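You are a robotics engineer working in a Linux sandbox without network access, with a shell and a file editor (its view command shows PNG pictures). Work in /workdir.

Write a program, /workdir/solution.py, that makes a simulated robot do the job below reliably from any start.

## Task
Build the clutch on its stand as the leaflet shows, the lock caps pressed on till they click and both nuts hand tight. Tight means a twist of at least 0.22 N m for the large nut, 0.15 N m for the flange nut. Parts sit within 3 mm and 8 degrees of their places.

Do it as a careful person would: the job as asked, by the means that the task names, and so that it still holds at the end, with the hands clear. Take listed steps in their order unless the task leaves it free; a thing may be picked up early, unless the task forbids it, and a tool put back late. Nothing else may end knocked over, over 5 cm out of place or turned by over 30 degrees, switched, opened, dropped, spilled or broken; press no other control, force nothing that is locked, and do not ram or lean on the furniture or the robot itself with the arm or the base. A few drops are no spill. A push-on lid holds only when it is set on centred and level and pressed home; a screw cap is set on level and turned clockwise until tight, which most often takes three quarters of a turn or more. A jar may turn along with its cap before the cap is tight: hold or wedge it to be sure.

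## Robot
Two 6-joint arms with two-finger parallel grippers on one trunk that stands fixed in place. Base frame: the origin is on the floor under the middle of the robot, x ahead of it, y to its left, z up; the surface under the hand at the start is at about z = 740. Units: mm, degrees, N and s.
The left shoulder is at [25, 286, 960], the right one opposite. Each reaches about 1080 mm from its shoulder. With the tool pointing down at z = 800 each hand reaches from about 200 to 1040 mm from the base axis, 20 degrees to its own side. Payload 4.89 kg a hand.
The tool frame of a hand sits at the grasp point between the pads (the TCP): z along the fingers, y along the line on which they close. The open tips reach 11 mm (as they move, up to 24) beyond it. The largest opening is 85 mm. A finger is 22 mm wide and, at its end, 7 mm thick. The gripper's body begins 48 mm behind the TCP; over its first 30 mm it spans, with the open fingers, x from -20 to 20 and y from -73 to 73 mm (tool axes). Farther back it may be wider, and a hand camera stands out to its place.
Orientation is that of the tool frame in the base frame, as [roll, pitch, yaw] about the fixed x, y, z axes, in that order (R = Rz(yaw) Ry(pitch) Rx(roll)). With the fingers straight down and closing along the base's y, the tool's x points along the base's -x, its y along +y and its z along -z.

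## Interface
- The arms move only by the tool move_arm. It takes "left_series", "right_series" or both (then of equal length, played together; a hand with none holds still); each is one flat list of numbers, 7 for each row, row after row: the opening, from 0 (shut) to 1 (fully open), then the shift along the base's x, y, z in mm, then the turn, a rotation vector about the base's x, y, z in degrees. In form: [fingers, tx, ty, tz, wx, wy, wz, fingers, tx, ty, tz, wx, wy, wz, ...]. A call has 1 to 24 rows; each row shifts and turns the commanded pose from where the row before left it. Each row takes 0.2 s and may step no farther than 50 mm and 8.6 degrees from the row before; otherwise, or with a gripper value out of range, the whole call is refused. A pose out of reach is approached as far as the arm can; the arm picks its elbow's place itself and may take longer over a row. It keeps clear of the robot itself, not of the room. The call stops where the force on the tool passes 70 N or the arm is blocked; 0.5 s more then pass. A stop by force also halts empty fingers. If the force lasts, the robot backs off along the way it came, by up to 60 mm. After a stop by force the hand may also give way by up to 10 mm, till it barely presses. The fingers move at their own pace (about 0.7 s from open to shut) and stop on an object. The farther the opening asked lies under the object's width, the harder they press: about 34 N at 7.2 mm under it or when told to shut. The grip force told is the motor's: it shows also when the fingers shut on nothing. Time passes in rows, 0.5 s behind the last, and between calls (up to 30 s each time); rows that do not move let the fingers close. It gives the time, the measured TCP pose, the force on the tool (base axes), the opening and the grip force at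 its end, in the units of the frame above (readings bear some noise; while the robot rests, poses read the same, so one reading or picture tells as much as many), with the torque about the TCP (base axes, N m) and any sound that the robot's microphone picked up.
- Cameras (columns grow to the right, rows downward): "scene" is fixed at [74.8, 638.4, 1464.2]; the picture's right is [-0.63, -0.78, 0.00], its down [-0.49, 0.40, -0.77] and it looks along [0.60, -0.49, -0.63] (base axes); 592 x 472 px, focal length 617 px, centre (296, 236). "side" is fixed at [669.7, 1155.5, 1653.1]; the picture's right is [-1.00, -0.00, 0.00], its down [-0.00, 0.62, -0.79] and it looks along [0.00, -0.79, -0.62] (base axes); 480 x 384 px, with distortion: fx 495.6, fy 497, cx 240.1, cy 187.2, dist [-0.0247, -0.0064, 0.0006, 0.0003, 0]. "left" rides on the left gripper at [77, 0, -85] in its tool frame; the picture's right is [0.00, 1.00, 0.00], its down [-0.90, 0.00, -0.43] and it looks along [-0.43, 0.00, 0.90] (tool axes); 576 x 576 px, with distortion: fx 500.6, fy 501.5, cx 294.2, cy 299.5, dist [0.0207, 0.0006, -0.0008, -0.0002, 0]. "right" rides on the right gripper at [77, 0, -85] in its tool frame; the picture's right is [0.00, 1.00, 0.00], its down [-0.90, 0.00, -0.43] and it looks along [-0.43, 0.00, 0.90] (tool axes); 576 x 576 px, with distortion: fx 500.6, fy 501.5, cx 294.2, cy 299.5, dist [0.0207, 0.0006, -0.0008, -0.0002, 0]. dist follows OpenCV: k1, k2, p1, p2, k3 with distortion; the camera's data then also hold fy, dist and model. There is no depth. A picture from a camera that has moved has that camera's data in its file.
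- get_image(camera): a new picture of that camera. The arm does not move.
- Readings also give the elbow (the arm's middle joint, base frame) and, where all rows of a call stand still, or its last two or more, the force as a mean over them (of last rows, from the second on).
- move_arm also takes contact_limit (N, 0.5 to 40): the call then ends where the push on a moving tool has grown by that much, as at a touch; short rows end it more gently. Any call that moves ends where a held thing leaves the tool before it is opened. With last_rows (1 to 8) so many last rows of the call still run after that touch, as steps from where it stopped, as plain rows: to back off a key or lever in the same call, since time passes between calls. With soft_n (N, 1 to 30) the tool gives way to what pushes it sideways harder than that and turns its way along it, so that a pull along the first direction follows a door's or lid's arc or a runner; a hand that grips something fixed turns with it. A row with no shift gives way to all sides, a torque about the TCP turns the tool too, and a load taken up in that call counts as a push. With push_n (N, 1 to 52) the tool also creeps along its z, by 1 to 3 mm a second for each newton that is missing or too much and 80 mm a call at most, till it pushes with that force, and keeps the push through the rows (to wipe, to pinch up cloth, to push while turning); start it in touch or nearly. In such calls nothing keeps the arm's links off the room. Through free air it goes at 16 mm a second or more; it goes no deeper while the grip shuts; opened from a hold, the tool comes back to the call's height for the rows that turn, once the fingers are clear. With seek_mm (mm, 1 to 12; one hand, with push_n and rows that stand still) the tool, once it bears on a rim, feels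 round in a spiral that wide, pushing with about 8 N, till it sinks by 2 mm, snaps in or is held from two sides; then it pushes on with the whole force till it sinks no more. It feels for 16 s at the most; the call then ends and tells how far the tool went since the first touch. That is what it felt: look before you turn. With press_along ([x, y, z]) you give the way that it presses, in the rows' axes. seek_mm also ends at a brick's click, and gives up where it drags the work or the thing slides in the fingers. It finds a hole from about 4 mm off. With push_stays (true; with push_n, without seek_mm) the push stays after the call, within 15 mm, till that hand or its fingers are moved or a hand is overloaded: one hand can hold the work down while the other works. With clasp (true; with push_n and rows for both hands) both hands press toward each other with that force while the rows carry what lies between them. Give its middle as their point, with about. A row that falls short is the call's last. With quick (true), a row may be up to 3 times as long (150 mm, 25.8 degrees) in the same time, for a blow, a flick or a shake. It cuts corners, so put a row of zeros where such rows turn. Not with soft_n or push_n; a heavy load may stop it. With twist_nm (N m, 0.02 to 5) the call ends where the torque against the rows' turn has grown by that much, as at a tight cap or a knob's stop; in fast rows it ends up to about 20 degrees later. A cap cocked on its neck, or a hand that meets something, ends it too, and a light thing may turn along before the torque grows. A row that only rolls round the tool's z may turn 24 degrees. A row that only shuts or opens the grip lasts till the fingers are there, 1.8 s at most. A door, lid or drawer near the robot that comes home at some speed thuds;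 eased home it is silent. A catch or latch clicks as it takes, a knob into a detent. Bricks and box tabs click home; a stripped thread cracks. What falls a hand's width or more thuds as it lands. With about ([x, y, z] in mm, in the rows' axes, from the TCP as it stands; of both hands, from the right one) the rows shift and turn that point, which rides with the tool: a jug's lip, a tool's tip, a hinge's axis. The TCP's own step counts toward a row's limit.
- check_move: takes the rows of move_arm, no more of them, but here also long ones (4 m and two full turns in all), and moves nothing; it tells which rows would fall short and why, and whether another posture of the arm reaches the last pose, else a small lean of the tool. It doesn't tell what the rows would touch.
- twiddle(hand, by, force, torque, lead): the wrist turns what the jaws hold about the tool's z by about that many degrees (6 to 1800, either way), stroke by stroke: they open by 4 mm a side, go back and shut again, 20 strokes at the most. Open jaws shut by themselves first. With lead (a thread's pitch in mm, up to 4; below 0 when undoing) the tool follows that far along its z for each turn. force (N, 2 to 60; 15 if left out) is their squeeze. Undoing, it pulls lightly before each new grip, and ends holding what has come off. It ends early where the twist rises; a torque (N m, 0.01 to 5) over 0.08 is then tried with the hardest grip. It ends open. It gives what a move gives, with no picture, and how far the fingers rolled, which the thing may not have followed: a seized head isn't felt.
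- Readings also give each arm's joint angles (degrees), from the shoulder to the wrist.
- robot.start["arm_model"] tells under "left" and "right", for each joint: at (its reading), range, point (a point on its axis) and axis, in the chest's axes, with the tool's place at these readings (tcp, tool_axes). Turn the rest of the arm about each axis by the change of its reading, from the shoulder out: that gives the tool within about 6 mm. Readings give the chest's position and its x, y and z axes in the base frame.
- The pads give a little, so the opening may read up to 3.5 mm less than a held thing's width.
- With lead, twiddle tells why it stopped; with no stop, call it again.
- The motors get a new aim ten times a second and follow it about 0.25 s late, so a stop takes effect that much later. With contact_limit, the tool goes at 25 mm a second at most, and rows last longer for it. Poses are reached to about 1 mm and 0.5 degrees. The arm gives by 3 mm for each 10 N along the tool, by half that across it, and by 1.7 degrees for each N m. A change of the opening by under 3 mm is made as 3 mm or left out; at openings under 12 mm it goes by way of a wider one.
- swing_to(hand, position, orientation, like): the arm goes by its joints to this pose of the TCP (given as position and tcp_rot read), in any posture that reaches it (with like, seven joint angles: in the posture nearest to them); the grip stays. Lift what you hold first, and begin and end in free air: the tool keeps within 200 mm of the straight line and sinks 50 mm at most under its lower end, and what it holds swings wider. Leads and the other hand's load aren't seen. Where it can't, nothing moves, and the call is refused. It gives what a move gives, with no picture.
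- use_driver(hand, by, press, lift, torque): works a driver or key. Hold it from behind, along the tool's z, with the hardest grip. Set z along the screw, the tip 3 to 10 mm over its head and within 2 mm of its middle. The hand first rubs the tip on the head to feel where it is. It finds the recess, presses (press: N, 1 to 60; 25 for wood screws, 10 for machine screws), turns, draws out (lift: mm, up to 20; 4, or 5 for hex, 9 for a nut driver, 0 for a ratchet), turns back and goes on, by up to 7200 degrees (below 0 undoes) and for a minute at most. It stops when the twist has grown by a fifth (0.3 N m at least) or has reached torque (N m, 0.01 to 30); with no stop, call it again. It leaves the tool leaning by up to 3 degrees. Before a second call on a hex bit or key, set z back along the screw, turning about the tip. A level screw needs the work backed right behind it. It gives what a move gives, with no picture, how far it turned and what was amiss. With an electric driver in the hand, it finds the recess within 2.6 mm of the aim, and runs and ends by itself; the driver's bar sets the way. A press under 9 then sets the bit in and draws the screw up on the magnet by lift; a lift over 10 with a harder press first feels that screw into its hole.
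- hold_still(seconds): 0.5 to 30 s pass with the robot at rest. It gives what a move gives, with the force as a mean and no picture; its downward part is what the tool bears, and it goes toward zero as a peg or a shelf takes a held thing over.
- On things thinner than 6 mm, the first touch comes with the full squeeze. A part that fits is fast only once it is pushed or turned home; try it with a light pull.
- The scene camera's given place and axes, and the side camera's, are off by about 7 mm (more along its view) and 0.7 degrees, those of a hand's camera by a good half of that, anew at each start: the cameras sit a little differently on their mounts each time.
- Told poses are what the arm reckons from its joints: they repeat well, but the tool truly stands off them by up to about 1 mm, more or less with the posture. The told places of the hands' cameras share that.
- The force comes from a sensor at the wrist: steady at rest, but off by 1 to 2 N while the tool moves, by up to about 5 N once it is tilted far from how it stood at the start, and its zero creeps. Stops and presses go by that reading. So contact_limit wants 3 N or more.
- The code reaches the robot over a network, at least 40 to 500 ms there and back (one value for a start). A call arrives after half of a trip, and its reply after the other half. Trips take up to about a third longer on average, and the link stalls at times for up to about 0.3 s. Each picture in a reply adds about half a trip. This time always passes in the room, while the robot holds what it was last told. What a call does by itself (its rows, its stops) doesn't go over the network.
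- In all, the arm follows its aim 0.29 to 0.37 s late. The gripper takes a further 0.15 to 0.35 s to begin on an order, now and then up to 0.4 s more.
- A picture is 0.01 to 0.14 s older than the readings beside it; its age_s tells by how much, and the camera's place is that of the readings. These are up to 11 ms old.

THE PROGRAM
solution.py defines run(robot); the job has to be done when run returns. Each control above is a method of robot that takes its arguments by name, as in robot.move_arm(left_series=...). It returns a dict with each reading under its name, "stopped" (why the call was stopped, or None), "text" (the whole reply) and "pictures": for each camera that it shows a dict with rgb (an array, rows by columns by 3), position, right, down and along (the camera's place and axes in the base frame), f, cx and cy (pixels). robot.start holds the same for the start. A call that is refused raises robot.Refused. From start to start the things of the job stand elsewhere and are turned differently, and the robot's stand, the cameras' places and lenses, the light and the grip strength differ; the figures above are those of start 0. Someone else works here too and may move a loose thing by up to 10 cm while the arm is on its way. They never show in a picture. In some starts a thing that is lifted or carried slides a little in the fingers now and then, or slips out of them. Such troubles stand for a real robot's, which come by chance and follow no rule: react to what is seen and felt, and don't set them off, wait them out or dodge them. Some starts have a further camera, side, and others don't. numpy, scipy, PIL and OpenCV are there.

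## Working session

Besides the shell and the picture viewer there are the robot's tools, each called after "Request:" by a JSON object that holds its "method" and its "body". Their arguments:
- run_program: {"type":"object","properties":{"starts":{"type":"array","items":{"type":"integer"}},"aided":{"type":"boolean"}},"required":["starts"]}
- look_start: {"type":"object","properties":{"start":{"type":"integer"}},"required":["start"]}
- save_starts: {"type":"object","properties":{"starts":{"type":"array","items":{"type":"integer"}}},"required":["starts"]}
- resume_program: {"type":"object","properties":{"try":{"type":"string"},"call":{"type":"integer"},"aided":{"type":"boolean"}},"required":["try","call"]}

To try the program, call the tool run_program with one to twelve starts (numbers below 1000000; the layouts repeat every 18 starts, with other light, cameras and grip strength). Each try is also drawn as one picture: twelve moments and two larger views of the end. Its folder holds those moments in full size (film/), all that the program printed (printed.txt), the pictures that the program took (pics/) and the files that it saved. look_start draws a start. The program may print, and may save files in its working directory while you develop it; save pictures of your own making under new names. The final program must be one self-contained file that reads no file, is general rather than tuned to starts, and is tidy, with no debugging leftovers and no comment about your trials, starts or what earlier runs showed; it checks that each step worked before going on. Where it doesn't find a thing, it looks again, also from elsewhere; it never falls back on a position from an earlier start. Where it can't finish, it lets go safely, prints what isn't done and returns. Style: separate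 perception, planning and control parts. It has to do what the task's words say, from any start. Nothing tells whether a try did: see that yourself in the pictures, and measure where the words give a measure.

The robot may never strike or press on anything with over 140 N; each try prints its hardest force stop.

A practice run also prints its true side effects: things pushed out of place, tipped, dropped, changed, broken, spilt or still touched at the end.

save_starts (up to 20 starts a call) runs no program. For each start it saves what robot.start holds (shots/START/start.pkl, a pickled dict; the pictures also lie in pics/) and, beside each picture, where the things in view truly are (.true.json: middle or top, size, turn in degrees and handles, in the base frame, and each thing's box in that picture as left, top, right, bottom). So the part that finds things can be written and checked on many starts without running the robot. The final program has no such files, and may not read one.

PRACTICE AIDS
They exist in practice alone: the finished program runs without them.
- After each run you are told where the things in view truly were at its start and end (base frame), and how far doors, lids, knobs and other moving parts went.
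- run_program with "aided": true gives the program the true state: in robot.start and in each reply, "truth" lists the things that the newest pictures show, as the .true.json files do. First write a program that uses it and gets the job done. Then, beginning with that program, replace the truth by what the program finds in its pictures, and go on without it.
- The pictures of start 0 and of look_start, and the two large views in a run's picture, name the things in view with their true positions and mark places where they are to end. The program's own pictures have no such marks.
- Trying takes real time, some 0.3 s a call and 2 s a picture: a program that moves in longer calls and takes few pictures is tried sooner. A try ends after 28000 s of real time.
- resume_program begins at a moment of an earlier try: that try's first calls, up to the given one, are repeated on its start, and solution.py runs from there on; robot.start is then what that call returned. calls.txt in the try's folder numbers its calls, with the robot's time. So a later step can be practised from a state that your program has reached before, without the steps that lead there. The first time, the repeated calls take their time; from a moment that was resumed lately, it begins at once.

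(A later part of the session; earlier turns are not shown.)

```bash
cd /workdir; cat src/32_finding.py
```

```text
# ======================================================================================
# Perception: finding the stand, the boards and the parts
# ======================================================================================

FAINT, LIKELY, SURE = 0.38, 0.46, 0.55  # scores from which a body is kept in mind, believed in, and trusted


def score_of(body):
    return body.score


def ranked(bodies):
    return sorted(bodies, key=score_of, reverse=True)


def best(bodies):
    return max(bodies, key=lambda body: body.evidence)


def overhead(view, level):
    """Points 1 mm apart on a level under the view, as rows and columns, and their pixels."""
    height, width = view.rgb.shape[:2]
    middle = view.on_level(view.middle, level)
    corners = view.on_level([(0, 0), (width, 0), (0, height), (width, height)], level)
    corners = np.clip(corners, middle - 350, middle + 350)
    low, high = np.floor(corners.min(0)), np.floor(corners.max(0))
    points = grid(low, high, 1.0, level).reshape(int(high[0] - low[0]), -1, 3)
    return points, view.project(points)


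@cache
def spot_filter(kind):
    """Gives about 1 on a lone patch with the footprint of the kind, however that is turned."""
    shape = kind.shape
    radius = length(flat(shape.skin - shape.centre)).max()
    size = int(1.15 * radius + 5)
    circles = shape.centre + polar(np.arange(2 * size)[:, None], np.arange(0, 360, 5))
    cover = np.isfinite(shape.span(circles)[1]).mean(1)
    distance = np.hypot(*np.mgrid[-size:size + 1, -size:size + 1])
    inner, outer = cover[np.round(distance).astype(int)], (distance > radius + 1.5) & (distance <= size)
    return np.float32((inner - outer * inner.sum() / outer.sum()) / (inner ** 2).sum())


class Patches:
    """What a view shows, from above, once the known bodies are painted out."""

    def __init__(self, view, level, known):
        self.view = view
        self.points, self.pixels = overhead(view, level)
        self.open = np.pad(np.ones(np.array(view.rgb.shape[:2]) - 2, np.uint8), 1)
        self.masks = {colour: mask * self.open for colour, mask in view.colours.items()}
        for body in [*view.fingers, *known]:
            self.paint_out(body)

    def paint_out(self, body):
        steel = body.shape.skin[:, 2] > {STAND: 21.5, PLATE: 3.5}.get(body.kind, np.inf)
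        for points, colour in ((body.skin, body.kind.colour), (body.skin[steel], "grey")):
            cover, radius = np.zeros_like(self.open), int(2 * self.view.scale(body.centre)) + 1
            for u, v in np.unique(np.int32(self.view.project(points)), axis=0):
                cv2.circle(cover, (int(u), int(v)), radius, 1, -1)
            for name in [colour] if colour else TINTS:
                self.masks[name][cover > 0] = 0

    def spots(self, kind):
        """Places that look like the kind, each with a measure of that."""
        mask = np.float32(sample(self.masks[kind.colour], self.pixels, cv2.INTER_NEAREST))
        likeness = cv2.filter2D(mask, -1, spot_filter(kind), borderType=cv2.BORDER_CONSTANT)
        likeness = cv2.GaussianBlur(likeness, (0, 0), 1)
        peaks = (likeness > 0.3) & (likeness == ndimage.maximum_filter(likeness, int(kind.shape.radius) + 3))
        return zip(likeness[peaks], self.points[peaks])


def ways_to_lie(kind, rest):
    """The orientations in which the kind looks different when it lies in one of its rests."""
    period = kind.period if rest % 180 == 0 else 180 if kind.reversible and rest == 90 else 360
    step = np.clip(400 / kind.shape.radius, 7.5, 15 if kind.period else 30)
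    return [turn(Z * yaw) @ turn(X * rest) for yaw in np.arange(0, max(period, 1), step)]


def find_stand(view, level):
    """The stand, if the view shows it."""
    spots = sorted(Patches(view, level + 20, []).spots(STAND), key=lambda spot: -spot[0])
    for _, point in spots[:3]:
        guess = slide(Body(STAND, Pose(point - 20 * Z)), view, 30)
        stand = fit(guess, [view], belief=Belief(guess.pose, (20, 20, 10), (1, 1, 1)), reaches=(12, 8, 5, 3, 2, 1.5))
        if stand.score > FAINT:
            return stand.at(Pose(stand.pose.p))
    return None


def fit_level(body, views, others=(), spread=(10, 3), reaches=(12, 8, 5, 3, 2, 1.5)):
    """Fits a body that stands on the bench; `spread` is the doubt of its place and yaw."""
    belief = Belief(body.pose, (spread[0], spread[0], 0.01), (0.003, 0.003, spread[1]))
    return fit(body, views, others, belief, reaches)


def fit_in_hand(body, view, tool, carried):
    """Fits a held part. One view tells little of a small one's distance and tilt: they stay unless it has slid."""
    large = body.shape.radius > 30
    reaches = (10, 6, 4, 2.5, 1.5) if large else (4, 2.5, 1.5)
    kept = Belief(body.pose, (1.5, 0.3, 1 if large else 0.01), (2, 2, 2) if large else (0.01, 0.01, 2), tool.R)
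    seen = fit(body, [view], (), kept, reaches)
    if carried:
        guesses = [body.pose.turned(tool.R[:, 1] * pitch, tool @ (Z * 20)).moved(-Z * sunk)
                   for sunk in (0, 2, 4, 7) for pitch in (0, -10, 10)]
        loose = Belief(body.pose, (1, 0.3, 5), (4, 10, 4) if large else (0.01, 2, 2), tool.R)
        slid = max((fit(body.at(guess), [view], (), loose, reaches) for guess in guesses), key=score_of)
        if slid.score > seen.score + (0.1 if length(seen.centre - body.centre) < 0.8 else -0.03):
            seen = slid
    return seen if seen.score > 0.3 else body


def is_end_for_end(cap, views, others):
    """Whether the cap's hole, which shows dark, is at the other end than its pose says."""
    def facing(view):
        return cap.pose.axis @ unit(view.pose.p - cap.centre)

    for view in sorted(views, key=lambda view: -abs(facing(view))):
        top = facing(view) > 0
        face = cap.pose @ polar(np.array([[0], [1], [2], [3], [4.7]]), np.arange(0, 360, 30), top * CAP.shape.box[1, 2])
        if abs(facing(view)) > 0.18 and view.shows(face[3], others).all():
            light = sample(view.rgb, view.project(face)).mean(2)
            return (light[:4].min() < 0.6 * np.median(light[4])) == top
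    return False


def find_board(view, level):
    """The rough pose of the largest board in the view."""
    points, pixels = overhead(view, level + 9)
    wood = sample(np.pad(view.colours["wood"][1:-1, 1:-1], 1), pixels, cv2.INTER_NEAREST)
    labels, count = ndimage.label(cv2.morphologyEx(wood, cv2.MORPH_OPEN, np.ones((9, 9))))
    if not count:
        return None
    patch = points[labels == 1 + np.argmax(np.bincount(labels.ravel())[1:])]
    middle = flat(patch.min(0) + patch.max(0)) / 2 + Z * level
    guess = max((slide(Body(BOARDS[0], upright(middle, yaw)), view, 50) for yaw in np.arange(-30, 31, 1.5)),
                key=score_of)
    board = fit_level(guess, [view])
    return board if board.score > 0.25 else None


class Scene:
    """What is known to stand on the bench: the stand with what is built on it, the boards, and loose parts."""

    def __init__(self, stand):
        self.level = stand.pose.p[2]
        self.built, self.boards, self.loose = [stand], [], []
        self.refuted = []   # parts that a close look did not bear out
        self.suspect = []   # parts that there was no way to take
        self.lost = []      # parts that have fallen or were moved, where they were last known

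    @property
    def stand(self):
        return self.built[0]

    def frame(self, kind=STAND):
        """The foot of the stand's or the plate's axis, turned as the plate is."""
        plate = self.built[:2][-1]
        return upright(flat((plate if kind is PLATE else self.stand).pose.p) + Z * self.level, plate.pose.yaw)

    def bodies(self, without=None):
        return [body for body in self.built + self.boards + self.loose if body is not without]

    def parts(self, kind):
        return ranked(body for body in self.loose if body.kind is kind)

    def on_the_stand(self, point):
        return length(flat(point - self.stand.centre)) < 80

    def trusted(self):
        return [body for body in self.loose if body.score > SURE]

    def wanting(self, kind):
        return sum(body.kind is kind for body in self.built + self.trusted()) < kind.count

    def forget(self, *bodies):
        self.loose = [body for body in self.loose if body not in bodies]

    @property
    def area(self):
        """The outline of the boards and the stand: there is bench under it and nothing foreign in it."""
        rim = self.stand.pose.p + polar(75, np.arange(0, 360, 20))
        return hull(np.vstack([rim] + [board.pose @ BOARD_CORNERS for board in self.boards]))

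    def ground(self, points, loose=()):
        """The height of the bench, a board, the clutch or one of the loose parts under each point."""
        tops = [body.pose.p[2] + 0.2 + body.shape.span(body.pose.local(points))[1]
                for body in [*self.built, *self.boards, *loose]]
        return np.maximum(np.max(tops, 0), self.level)

    def landing(self, view, point, height):
        """Where the line of sight to the point comes down to a height over the ground."""
        levels = self.level + height + np.arange(90, -1, -1.0)
        line = view.pose.p + np.outer((levels - view.pose.p[2]) / (point - view.pose.p)[2], point - view.pose.p)
        ground = np.median(self.ground(line[:, None] + polar(6, np.arange(0, 360, 45))), 1)
        return line[np.argmax(levels - height <= ground + 0.5)]

    def settled(self, body):
        """The body as it would come to rest if it were lowered on to the ground."""
        arms, gaps = body.skin - body.centre, body.skin[:, 2] - self.ground(body.skin)
        limits = [(-0.5, 0.5), (-0.5, 0.5), (None, None)]   # of the two slopes and the shift
        rest = linprog([0, 0, 1], -np.c_[arms[:, :2], np.ones(len(arms))], gaps, bounds=limits)
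        return body.turned(swing(Z, Z - flat(rest.x))).moved(Z * rest.x[2])

    def corrected(self, body, views):
        """Sets right what edges tell poorly: a thin spring's height, and the height and way of a shiny lying cap."""
        if body.kind is SPRING:
            gap = (body.skin[:, 2] - self.ground(body.skin)).min()
            return body.moved(-Z * gap) if 0 < gap < 3 else body
        if body.kind is not CAP or abs(body.pose.tilt - 90) > 20:
            return body
        others = self.bodies(body)
        if is_end_for_end(body, views, others):
            body = body.turned(Z * 180)
        gap = body.centre[2] - CAP.shape.box[1, 0] - self.ground(body.centre[None])[0]
        if abs(gap) > 3.5 or self.on_the_stand(body.centre):
            return body
        lying = body.turned(swing(body.pose.axis, unit(flat(body.pose.axis)))).moved(-Z * gap)
        return body.at(fit_level(lying, views, others, (1, 5), (4, 2.5, 1.5)).pose)

    def credit(self, body):
        """How far a find can be believed: less among foreign things, and where other things can pass for a cap."""
        offsets = [abs(board.pose.local(body.centre) - LABEL_MIDDLE) for board in self.boards]
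        on_a_label = any(np.all(offset < LABEL_HALF + 8) for offset in offsets)
        if body.kind is CAP and (on_a_label or body.is_among(self.suspect)):
            return 0.7
        return np.interp(inside(self.area, [body.centre])[0], (-42, -28), (0.75, 1))

    def recognise(self, kind, centre, views, hints=()):
        """The best pose of a part whose middle is about at centre; the first view shows it best."""
        span, firsts, guesses = 3 + 0.25 * kind.shape.radius, [], []
        for rest in kind.rests:
            slid = [slide(centred(kind, centre, R), views[0], span) for R in ways_to_lie(kind, rest)]
            first, *second = ranked(slid)[:2]
            firsts.append(first)
            guesses += [first, *second]
            if rest % 180:
                guesses.append(first.turned(Z * 180))
            else:
                guesses.append(slide(self.settled(first), views[0], span))
        others = [other for other in self.built + self.boards + self.trusted()
                  if other.near(guesses[0], 60) and not (other in self.loose and other.clashes(guesses[0]))]
        reaches = [reach for reach in (11, 8, 6, 4, 2.5, 1.5) if reach < 5 * views[0].scale(centre)]

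        def fitted(guess, shift, twist, reaches=reaches[-4:]):
            body = fit(guess, views, others, Belief(guess.pose, shift, twist), reaches).tidied()
            core = body.pose @ body.shape.core + 1.5 * Z
            body.score *= 1 - np.any([core[:, 2] < self.level] + [other.contains(core) for other in others], 0).mean()
            body.score *= self.credit(body)
            return body

        found = best([fitted(guess, (8, 8, 4), (10, 10, 10), reaches) for guess in guesses]
                     + [fitted(guess, (8, 8, 0.1), (0.05, 0.05, 10), reaches) for guess in firsts]
                     + [fitted(hint, (2, 2, 2), (5, 5, 5)) for hint in hints])
        axis = max((Z, -Z, unit(flat(found.pose.axis))), key=lambda axis: axis @ found.pose.axis)
        level = fitted(found.turned(swing(found.pose.axis, axis)), (2, 2, 2), (0.003, 0.003, 5))
        return level if level.score > found.score - 0.02 else found

    def track_clutch(self, views, others=()):
        """Follows the clutch if it has moved a little."""
        frame = self.frame()
        group = Group([body.at(frame.inverse() @ body.pose) for body in self.built])
        spread = (4, 3 if len(self.built) > 1 else 0.003)
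        seen = fit_level(Body(Kind("clutch", group), frame), views, others, spread, (10, 6, 4, 2.5, 1.5))
        if seen.score > FAINT:
            change = upright(flat(seen.pose.p) + Z * self.level, seen.pose.yaw) @ frame.inverse()
            self.built = [body.at(change @ body.pose) for body in self.built]

    def refit_plate(self, views):
        """Measures the plate anew, which may have turned along with its nut."""
        plate = self.built.pop()
        seen = self.recognise(PLATE, plate.centre, views, [plate])
        self.built.append(seen if seen.score > FAINT else plate)

    def review(self, views):
        """Measures the boards and the loose parts that the views show anew, and forgets parts that are gone."""
        for k, board in enumerate(self.boards):
            seen = fit_level(board, views, self.loose, (0.3, 0.1), (4, 2.5, 1.5))
            self.boards[k] = seen if seen.score > FAINT else board
        for body in sorted(self.loose, key=lambda body: -body.shape.radius):
            others = [other for other in self.bodies(body) if other.near(body, 30)]
            clear = [view for view in views if view.shows(body.pose @ body.shape.core[:60], others, 15).mean() > 0.8]
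            if clear:
                spread = ((3, 3, 1.5), (5, 5, 5)) if len(clear) > 1 else ((3, 3, 0.01), (0.01, 0.01, 5))
                seen = fit(body, clear, others, Belief(body.pose, *spread), (9, 6, 4, 2.5, 1.5))
                self.forget(body)
                if seen.score > FAINT:
                    self.loose.append(seen)
                elif body.score > SURE:
                    self.lost.append(body)

    def search(self, views, kinds=PARTS, bar=FAINT):
        """Looks in the views for the parts that are not accounted for. Returns all that might be one."""
        kinds = [kind for kind in kinds if self.wanting(kind)]
        maps = [Patches(view, self.level + 15, self.built + self.trusted()) for view in views if kinds]
        area, leads = self.area, []
        for kind in kinds:
            height = np.ptp(kind.shape.box[:, 2]) / 2
            spots = [(likeness + min(0, inside(area, [point])[0] + 40) / 300, point, patches.view)
                     for patches in maps for likeness, point in patches.spots(kind)]
            spots += [(0.5, board.pose @ (x, y, 9 + top + height), view) for board in self.boards for view in views
                      for owner, x, y, (_, top), *_ in PEGS[board.kind.name] if owner is kind and kind.count == 1]
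            tried, found = [], []
            for likeness, point, view in sorted(spots, key=lambda spot: -spot[0]):
                enough = sum(body.score > SURE for body in found + self.parts(kind)) >= kind.count
                if likeness < 0.1 or len(tried) >= (kind.count if enough else 4 * kind.count) + 2:
                    break
                centre = self.landing(view, point, height)
                fresh = all(length(centre - other) > 0.6 * kind.shape.radius for other in tried)
                if fresh and view.shows(centre[None], border=20)[0]:
                    tried.append(centre)
                    seeing = [view] + [v for v in views if v is not view and v.shows(centre[None])[0]]
                    found.append(self.recognise(kind, centre, seeing))
                    found[-1].score *= min(1.0, 0.8 + 0.5 * likeness)
            for body in ranked(body for body in found if body.score > bar):
                leads.append(body)
                if self.admit(body) and body.score > SURE and kind.shape.radius > 20:
                    for patches in maps:
                        patches.paint_out(body)
        return leads

    def comb_clutch(self, views, kind):
        """Looks for a part on the clutch by its edges alone, since its colour may not stand out there."""
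        points = grid(self.stand.centre - 55, self.stand.centre + 55, 5.5 + 0.45 * kind.shape.radius)
        points = points[length(flat(points - self.stand.centre)) < 55]
        points[:, 2] = np.median(self.ground(points[:, None] + polar(5, np.arange(0, 360, 72))), 1)
        found = []
        for centre in points + Z * np.ptp(kind.shape.box[:, 2]) / 2:
            seeing = [view for view in views if view.shows(centre[None], self.built)[0]]
            found += [self.recognise(kind, centre, seeing)] if seeing else []
        for body in sorted(found, key=lambda body: -body.evidence):
            plain = any(view.shows(body.pose @ body.shape.core, self.built).mean() > 0.7 for view in views)
            if plain and body.centre[2] < self.level + 85 and self.admit(body):
                return [body]
        return []

    def admit(self, body):
        """Takes a body in, unless a close look has refuted it, or better ones claim its place or make up its count."""
        rivals = [other for other in self.loose if other.clashes(body)]
        room = body.kind.count - 1 - sum(member.kind is body.kind for member in self.built)
        rivals += [other for other in self.parts(body.kind) if other not in rivals][room:]
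        if body.score > max([LIKELY if body.is_among(self.refuted) else FAINT] + [other.score for other in rivals]) \
                and not any(member.clashes(body) for member in self.built):
            self.forget(*rivals)
            self.loose.append(body)
        return body in self.loose
```

```bash
cd /workdir; cat src/42_planner.py src/50_control.py
```

```text
# ======================================================================================
# Planning: where to put the hand to look, to take hold, to seat a part and to set it down
# ======================================================================================

PAD_HALF, PAD_HEIGHT = 11.0, 38.0
# How far a finger stands out behind its pad, and from which height over its tip.
FINGER_PROFILE = np.array([(6.6, 0), (6.7, 4.5), (12.5, 5), (12.6, 30), (14.5, 38), (21.6, 43), (30, 48), (34, 55)]).T
# How much wider than the part the fingers open, how far they keep from other things, and the cost of that.
CLEARANCES = ((10, 2.5, 0), (6, 1.5, 2), (4, 0.6, 5))
RELEASE_GAP = 4.0
STANDOFF = 35.0     # how far before a grasp the hand stops for a last look
ROUGH_LEVEL = 740.0
STRAY = 100.0       # how far someone may have moved a loose thing
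CLOSE, MIDDLING, FAR = 180.0, 330.0, 480.0   # distances to look from
LOOK_HEIGHT, TRAVEL_HEIGHT = 130.0, 165.0   # of the TCP over the bench, at least
CELL = 2.0  # of the map of free ground


def cells_of(points, cells):
    """The row and column of the cell under each point."""
    index = np.round((points - cells[0, 0]) / CELL).astype(int)
    return tuple(np.clip(index[..., k], 0, cells.shape[k] - 1) for k in (0, 1))


def depths(points, tool, width, gap, margin):
    """How far the hand must draw back to clear each point while it opens from width to width + gap."""
    x, y, z = tool.local(points).T
    aside, radius = abs(x) - margin, np.hypot(x, y) - margin
    rise = np.interp(abs(y) - (width + gap) / 2 - margin, *FINGER_PROFILE, right=np.inf)
    rise = np.maximum(rise, np.where((aside > PAD_HALF) | (abs(y) < width / 2 - 0.1), PAD_HEIGHT, 0))
    fingers = np.where(abs(y) < min(6.5, width / 2 - 0.1), -46, tip_reach(width) - rise)
    camera = (abs(x - 50) < 52 + margin) & (abs(y) < 25 + margin)
    trunk = np.where(camera, -70, np.where(radius < 38, -78, np.where(radius < 52, -150, -np.inf)))
    return np.maximum(np.where(aside < 20, fingers, -np.inf), trunk + margin) - z


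def intrusion(points, tool, width, gap, margin):
    return depths(points, tool, width, gap, margin).max(initial=-100.0)


def headroom(points, tool, width, gap, margin):
    """How far over the pose a hand that comes straight down must stop to clear the points."""
    for height in (60, 45, 30, 20, 10, 0):
        depth = intrusion(points, tool.moved(Z * height), width, gap, margin)
        if depth > 0:
            return height + depth
    return depth


@dataclass
class Grasp:
    part: Body
    tool: Pose
    width: float
    gap: float
    spare: float    # how much less deep would do
    cost: float

    @property
    def held(self):
        """The part in the tool frame."""
        return self.part.at(self.tool.inverse() @ self.part.pose)


class Planner:
    """Chooses poses for one arm among the things of the scene."""

    def __init__(self, reach, scene=None):
        self.reach, self.scene = reach, scene
        self.failed = []    # poses in which a grasp came to nothing
        self.barred = []    # postures that the arm could not take

    @property
    def level(self):
        return self.scene.level if self.scene else ROUGH_LEVEL

    def parking(self):
        return Pose(flat(self.reach.shoulder) * (1, 0.85, 0) + (340, 0, self.level + 310), DOWN)

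    def round_the_stand(self, camera, stand):
        """Poses that show the stand from different sides and in different parts of the picture."""
        heading = self.reach.posture(Pose(stand.centre, DOWN)).heading
        for yaw, lean, distance, aside in ((100, 0, 200, 0 * X), (40, 0, 280, 50 * X), (0, 20, 200, 40 * Y),
                                           (0, -20, 210, -40 * Y), (-40, 0, 280, -50 * X), (-100, 0, 200, 0 * X)):
            turns = (hand_turn(heading + yaw, polar(lean - less, heading + 90)) for less in (0, 10, 20, 30))
            tools = (self.viewing(camera, stand.centre + aside, distance, R) for R in turns)
            yield from islice(filter(self.reach.allows, tools), 1)

    def strain(self, tool):
        """The cost of a pose. It grows near the robot's trunk, and beyond the boards, where the room is unknown."""
        if not self.reach.allows(tool):
            return np.inf
        posture, (yaw, _) = self.reach.posture(tool), self.reach.unwound(tool)
        cost = abs(posture.roll) / 150 if abs(posture.roll) < 169 else np.inf
        cost += max(0, 210 - posture.span) / 15 + max(0, 300 - posture.joints[2:, 0].min()) / 50
        cost += 5 * sum(length(posture.joints - other.joints)[1:].max() < 60 for other in self.barred)
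        if self.scene:
            supposed = [self.scene.stand.pose.p + side * 280 * Y for side in (-1, 1)]
            middles = np.array([board.pose.p for board in self.scene.boards] + supposed[len(self.scene.boards):])
            (_, right, _), (far, left, _) = middles.min(0) - BOARD_HALF, middles.max(0) + BOARD_HALF
            hand = [tool @ (80, 0, -85), tool @ (0, 0, -85) - polar(80, np.clip(yaw, -90, 90))]
            x, y, z = np.vstack([*hand, posture.joints, posture.joints - STANDOFF * tool.axis]).T
            beside = np.maximum(y - left, right - y)
            cost += max(0, x[0] - far, beside[0]) / 40 + max(0, beside.max() - 105) / 2
            cost += max(0, x[2:].max() - far - 60) / 20 + max(0, self.scene.level + 100 - z[2:].min()) / 2
        return cost

    def vantages(self, camera, point, distance, count):
        """Up to two poses from which the camera sees the point, from well apart."""
        heading = self.reach.posture(Pose(point, DOWN)).heading
        around = point + polar(4, np.arange(0, 360, 45), 3)
        screens = [body for body in (self.scene.bodies() if self.scene else ())
                   if 12 < length(body.centre - point) < body.shape.radius + 50]
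        leans = [0 * X, *polar(12, heading + np.arange(0, 360, 90)), *polar(25, heading - np.array([0, 90, 180]))]
        options = []
        for yaw, lean in product(range(-100, 101, 20), leans):
            tool = self.viewing(camera, point, distance, hand_turn(heading + yaw, lean))
            eye = tool @ camera
            hidden = np.mean(np.any([body.hides(around, eye.p) for body in screens], 0))
            cost = self.strain(tool) + length(lean) / 25 + max(0, 155 - eye.tilt) / 15 + 3 * hidden
            options += [(cost, tool, eye.axis)] if np.isfinite(cost) else []
        sets = [chosen for chosen in combinations(options, count)
                if count == 1 or chosen[0][2] @ chosen[1][2] < np.cos(np.radians(38))]
        return [tool for _, tool, _ in min(sets, key=lambda chosen: sum(cost for cost, _, _ in chosen), default=[])]

    def viewing(self, camera, point, distance, R):
        """The tool's pose with the camera aimed at the point, from at least that far."""
        sight = R @ camera.axis
        tool = Pose(point - R @ camera.p - sight * distance, R)
        return tool.moved(sight * max(0, self.level + LOOK_HEIGHT - tool.p[2]) / sight[2])

    def obstacles(self, point, without=None, radius=140, firm=False):
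        """Points on what a hand near the point may meet. The eyes of a loose spring are not firm: they dip."""
        skins = [body.skin[abs(body.shape.skin[:, 0]) < 13] if firm and body.kind is SPRING and body in self.scene.loose
                 else body.skin for body in self.scene.bodies(without)]
        points = np.vstack([grid(point - 70, point + 70, 4.0, self.scene.level), *skins])
        away = length(flat(points - point))
        return points[(away < radius) & (points[:, 2] - point[2] > 0.25 * away - 25)]

    def grasps(self, part):
        """The ways to take hold of the part, best first."""
        foot = part.skin[part.skin[:, 2] < part.skin[:, 2].min() + 0.3]
        sunk = np.clip(np.median(self.scene.ground(foot) - foot[:, 2]), 0, 2)
        every, firm = (self.obstacles(part.centre, part, 125 + part.shape.radius, only_firm) - Z * sunk
                       for only_firm in (False, True))
        frame, found = part.pose, []
        if part.kind is SPRING:
            frame = frame @ Pose(R=turn(-X * bearing(frame.R[2, :0:-1])))
        for grip in part.kind.grips:
            at, across = frame @ grip.at, frame.R @ grip.across
            own = part.skin[abs((part.skin - at) @ across) > grip.width / 2 + 1.5]
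            for R in self.approaches(across, part.pose.axis):
                slant = 1 - (R[:, 2] @ frame.axis) ** 2
                depth, least, play = (upright + (lying - upright) * slant for upright, lying in (
                    (grip.depth, 4.5), (grip.least, 2), (grip.play, max(grip.play, 11.5))))
                deepest = Pose(at, R) @ Pose(Z * (depth - tip_reach(grip.width)))
                cost = grip.cost + self.strain(deepest) + (180 - deepest.tilt) / 20
                if np.isfinite(cost) and self.reach.allows(self.lifted(deepest)):
                    ideal = Grasp(part, deepest, grip.width, 0, depth - least, cost)
                    found += self.fitted_in(ideal, play, every, firm, own)
        for grasp in found:
            grasp.cost += 4 * sum(length(grasp.tool @ (X * 10) - tool @ (X * 10)) < 1.2 for tool in self.failed)
        return sorted(found, key=lambda grasp: grasp.cost)

    @staticmethod
    def fitted_in(ideal, play, every, firm, own):
        """Variants of a grasp that clear the obstacles: shifted along the pads, less deep, less wide open."""
        every, firm = (points[depths(points, ideal.tool, ideal.width, 10, play + 3) > -1] for points in (every, firm))
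        for aside in sorted(np.arange(-(play // 1.5), play // 1.5 + 1) * 1.5, key=abs):
            tool = ideal.tool @ Pose(X * aside)
            for (gap, margin, risk), points in zip(CLEARANCES, (every, every, firm)):
                short = max(0, intrusion(points, tool, ideal.width, gap, margin) + 0.8,
                            intrusion(own, tool, ideal.width, gap, 0) + 0.8)
                if short <= ideal.spare:
                    yield Grasp(ideal.part, tool @ Pose(-Z * short), ideal.width, gap, ideal.spare - short,
                                ideal.cost + risk + abs(aside) / 5 + 0.6 * short)
                if short == 0:
                    break

    def open_above(self, grasp):
        """Whether the hand can come straight down to the start of a grasp, and go straight up from its end."""
        points = self.obstacles(grasp.tool.p, grasp.part, 200, firm=True) - 2 * Z
        return all(headroom(points, tool, grasp.width, grasp.gap, 0.6) <= 0
                   for tool in (grasp.tool, grasp.tool @ Pose(-Z * STANDOFF)))

    @staticmethod
    def approaches(line, axis):
        """Turns of the hand, from above, with the fingers closing along a line; the first is square to the axis."""
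        for across in (line, -line):
            down = unit(across * across[2] - Z)
            R = np.stack([np.cross(across, down), across, down], 1)
            square = wrap(bearing((axis @ R)[::-2]), 180)
            for pitch in [square] + [p for p in (0, -5, 5, -10, 10, -18, 18, -30, 30) if abs(p - square) > 2]:
                if (R @ turn(Y * pitch))[2, 2] < -0.8:
                    yield R @ turn(Y * pitch)

    def lifted(self, tool, height=TRAVEL_HEIGHT):
        return tool.moved(Z * max(0, self.level + height - tool.p[2]))

    def route(self, start, goal, held):
        """Poses on the way to the goal that carry a held part low, but clear of all that is near."""
        poses, skins = self.reach.path(start, goal, 30, 20), np.vstack([body.skin for body in self.scene.bodies()])
        radius = max(70, length(held.skin).max() + 15)
        hang = max(28, *(-(held.skin @ tool.R[2]).min() for tool in poses))

        def top(point):
            """Of what stands under the hand there, or may have been moved there."""
            strays = [np.ptp(body.skin[:, 2]) for body in self.scene.loose + self.scene.lost
                      if length(flat(body.centre - point)) < radius + body.shape.radius + STRAY]
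            return skins[length(flat(skins - point)) < radius, 2].max(initial=self.level + 10 + max([15, *strays]))

        def rise(tool):
            trunk = [top(point) + 55 - point[2] for point in tool @ np.outer((-90, -170, -250), Z)]
            return max(top(tool.p) + hang - tool.p[2], *trunk) + 10

        heights = ndimage.maximum_filter([tool.p[2] + rise(tool) for tool in poses], 3)
        return [tool.moved(Z * max(0, height - tool.p[2])) for tool, height in zip(poses, heights)]

    def to_seat(self, grasps, step):
        """The best of the grasps with which the part can go on, and how it is then turned against its seat."""
        seat = self.scene.frame(step.host) @ step.seat
        points, lowest, choice = self.obstacles(seat @ step.kind.shape.centre), np.inf, None
        spins = range(0, 360, 15 if step.kind is PLATE or step.thread else step.kind.period or 15)
        for grasp in grasps:
            held = grasp.held.pose
            slant = min(held.tilt, 180 - held.tilt)
            if grasp.cost + slant / 8 >= lowest - 1 or slant > 33 or step.thread and slant + length(held.p[:2]) > 0.5:
                continue
            for spin, roll in product(spins, step.rolls):
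                twist = Pose(R=turn(Z * spin) @ turn(X * roll))
                tool = seat @ twist @ held.inverse()
                cost = grasp.cost + slant / 8 + abs(roll) / 20 + (self.strain(tool) if tool.tilt > 140 else np.inf)
                if step.thread:
                    cost += (160 - self.reach.posture(tool).roll) / 60
                if cost < lowest and self.reach.allows(self.lifted(tool)):
                    room = headroom(points, tool, grasp.width, RELEASE_GAP, 1.2)
                    cost += 2 * max(0, room) / step.slack
                    if room < step.slack - 0.3 and cost < lowest and self.open_above(grasp):
                        lowest, choice = cost, (grasp, twist)
        return choice

    @staticmethod
    def righting(held, width):
        """The cost and the pitch of the hand that best stand a held part up, and the TCP's height for it."""
        corners = np.array([(-PAD_HALF, 0, tip_reach(width)), (PAD_HALF, 0, tip_reach(width))])
        options = []
        for pitch in range(-33, 67, 3):
            R = hand_turn(0, Y * pitch)
            part, tips = (held.skin @ R[2]).min(), (corners @ R[2]).min() - 0.5
            tilt = Pose(R=R @ held.pose.R).tilt
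            tilt = min(tilt, 180 - tilt) if held.kind.reversible else tilt
            options.append((tilt / 8 + max(0, part - tips) / 1.5 + abs(pitch) / 100, pitch, -min(part, tips)))
        return min(options)

    def free_ground(self, without):
        """Points a cell apart on the ground, as rows and columns, and how far each is from any edge, peg or part."""
        scene, area = self.scene, self.scene.area
        points = grid(area.min(0) - CELL, area.max(0) + CELL, CELL)
        points = points.reshape(len(np.unique(points[:, 0])), -1, 3)
        points[..., 2] = heights = scene.ground(points)
        free = (ndimage.morphological_gradient(heights, 3) < 1) & (heights < scene.level + 12)
        free[free] = inside(area, points[free]) > 0
        for body in scene.loose:
            if body is not without:
                free[cells_of(body.skin, points)] = False
        return points, CELL * ndimage.distance_transform_edt(free)

    def to_set_down(self, held, width, near, without=None):
        """The pose in which the hand sets a held part down on a free spot, as upright as it can."""
        _, pitch, height = self.righting(held, width)
        points, room = self.free_ground(without)
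        spots = points[::5, ::5][room[::5, ::5] > 12]
        options = []
        for yaw in range(-165, 166, 15):
            R = turn(Z * yaw) @ hand_turn(0, Y * pitch)
            footprint = (held.skin[::1 + len(held.skin) // 300] - held.centre) @ R.T
            margins = room[cells_of(spots[:, None] + footprint, points)].min(1)
            options += [(length(spot - near) / 100 + max(0, 28 - margin) / 8, spot, R)
                        for spot, margin in zip(spots, margins) if margin > 4]
        lowest, choice = np.inf, None
        for cost, spot, R in sorted(options, key=lambda option: option[0]):
            if cost > lowest - 0.5:
                break
            tool = Pose(spot - flat(R @ held.centre) + Z * height, R)
            cost += max(self.strain(tool), self.strain(tool @ Pose(-Z * 50)))
            cost += 0.6 * (abs(self.reach.posture(tool).roll) < 25)     # so that it can be taken either way round
            if cost < lowest and self.reach.allows(self.lifted(tool)) and self.arm_is_clear(tool):
                around = self.obstacles(spot, without, 350)
                if headroom(around[around[:, 2] > spot[2] + 1], tool, width, 10, 8) < -3:
                    lowest, choice = cost, tool
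        return choice

    def arm_is_clear(self, tool):
        joints = self.reach.posture(tool).joints
        return all(length(body.skin[:, None] - joints).min() > 85 for body in self.scene.built[:1] + self.scene.loose)
# ======================================================================================
# Control: one arm
# ======================================================================================

ROW_SECONDS, ROWS_IN_A_CALL = 0.2, 24
FINEST_STEPS = np.array([[1.0], [0.5]])     # of a shift and of a turn, in the levelled axes of the scene camera


class Arm:
    """An arm with its hand and camera. `tool` is the measured pose, from which every move is reckoned."""

    def __init__(self, robot, side):
        start = robot.start
        self.robot, self.side = robot, side
        self.reach = Reach(start["arm_model"][side], Pose(start["chest position"], np.array(start["chest axes"]).T))
        self.step_axes = turn(Z * bearing(start["pictures"]["scene"]["along"]))
        self.bias = np.zeros(3)     # of the position readings against the camera's told place
        self.offset = np.zeros(3)   # of the other arm's reckoning against this one's
        self.mount = Pose()         # from the camera's told pose to its true one
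        self.mat = MAT_TINT
        self.opening = FULL_OPENING
        self.heard = []
        self._take(start)
        self.rig = self.tool.inverse() @ told_pose(start["pictures"][side])

    def _take(self, reply):
        position, angles, torque, width = (reply[f"{self.side}_{name}"]
                                           for name in ("position", "tcp_rot", "torque", "grip_width"))
        orientation = Rotation.from_euler("xyz", angles, degrees=True).as_matrix()
        self.tool = Pose(position - self.bias + self.offset, orientation)
        self.torque, self.width = np.array(torque, float), float(width)
        self.stopped = reply.get("stopped")
        if reply.get("heard"):
            self.heard.append(str(reply["heard"]))

    def _send(self, rows, **options):
        """Plays rows of a shift and a turn. Tells whether nothing stopped them."""
        fingers = self.opening / FULL_OPENING
        for first in range(0, len(rows), ROWS_IN_A_CALL):
            series = [float(x) for row in rows[first:first + ROWS_IN_A_CALL] for x in (fingers, *row)]
            try:
                self._take(self.robot.move_arm(**{f"{self.side}_series": series}, **options))
            except self.robot.Refused as why:
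                self.stopped = f"refused: {why}"
            if self.stopped:
                return False
        return True

    @property
    def camera(self):
        """The camera's pose in the tool frame."""
        return self.rig @ self.mount

    def look(self):
        picture = self.robot.get_image(camera=self.side)["pictures"][self.side]
        told = told_pose(picture).moved(self.offset)
        self.tool = told @ self.rig.inverse()
        return View(picture, told, self.mount, finger_bodies(self.tool, self.width), self.mat)

    def learn_rig(self, tools, views):
        """Brings the readings and the camera's told poses to agree, from pairs of them at several yaws."""
        rows = np.vstack([np.hstack([tool.R, np.eye(3)]) for tool in tools] + [0.2 * np.eye(6)[3:]])
        gaps = np.concatenate([view.told.p - tool.p for tool, view in zip(tools, views)] + [np.zeros(3)])
        solved = np.linalg.lstsq(rows, gaps, rcond=None)[0]
        turns = Rotation.from_matrix([tool.R.T @ view.told.R for tool, view in zip(tools, views)])
        self.rig, self.bias = Pose(solved[:3], turns.mean().as_matrix()), self.bias - solved[3:]

    def _rows(self, start, goal, speed):
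        """The rows that lead from start to goal."""
        poses = self.reach.path(start, goal, speed * ROW_SECONDS, 8.1)
        return [np.r_[after.p - before.p, turn_vector(after.R @ before.R.T)] for before, after in zip(poses, poses[1:])]

    def move(self, *goals, speed=200, rest=0, **options):
        """Goes through the goals and stays for `rest` rows. Tells whether nothing stopped the arm."""
        rows = [row for start, goal in zip((self.tool, *goals), goals) for row in self._rows(start, goal, speed)]
        if rows:
            total = np.sum(rows, 0).reshape(2, 3) @ self.step_axes
            rows[-1] += ((np.round(total / FINEST_STEPS) * FINEST_STEPS - total) @ self.step_axes.T).ravel()
        return self._send(rows + [np.zeros(6)] * rest, **options)

    def shift(self, way, **options):
        return self.move(self.tool.moved(way), **options)

    def roll(self, by, step, rest=0, **options):
        """Turns the hand clockwise about its axis, by `step` in each row at most."""
        count = int(np.ceil(abs(by) / step))
        return self._send([np.r_[0, 0, 0, self.tool.axis * by / count]] * count + [np.zeros(6)] * rest, **options)

    def grip(self, opening):
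        self.opening = float(np.clip(opening, 0, FULL_OPENING))
        self.move(rest=2)
```

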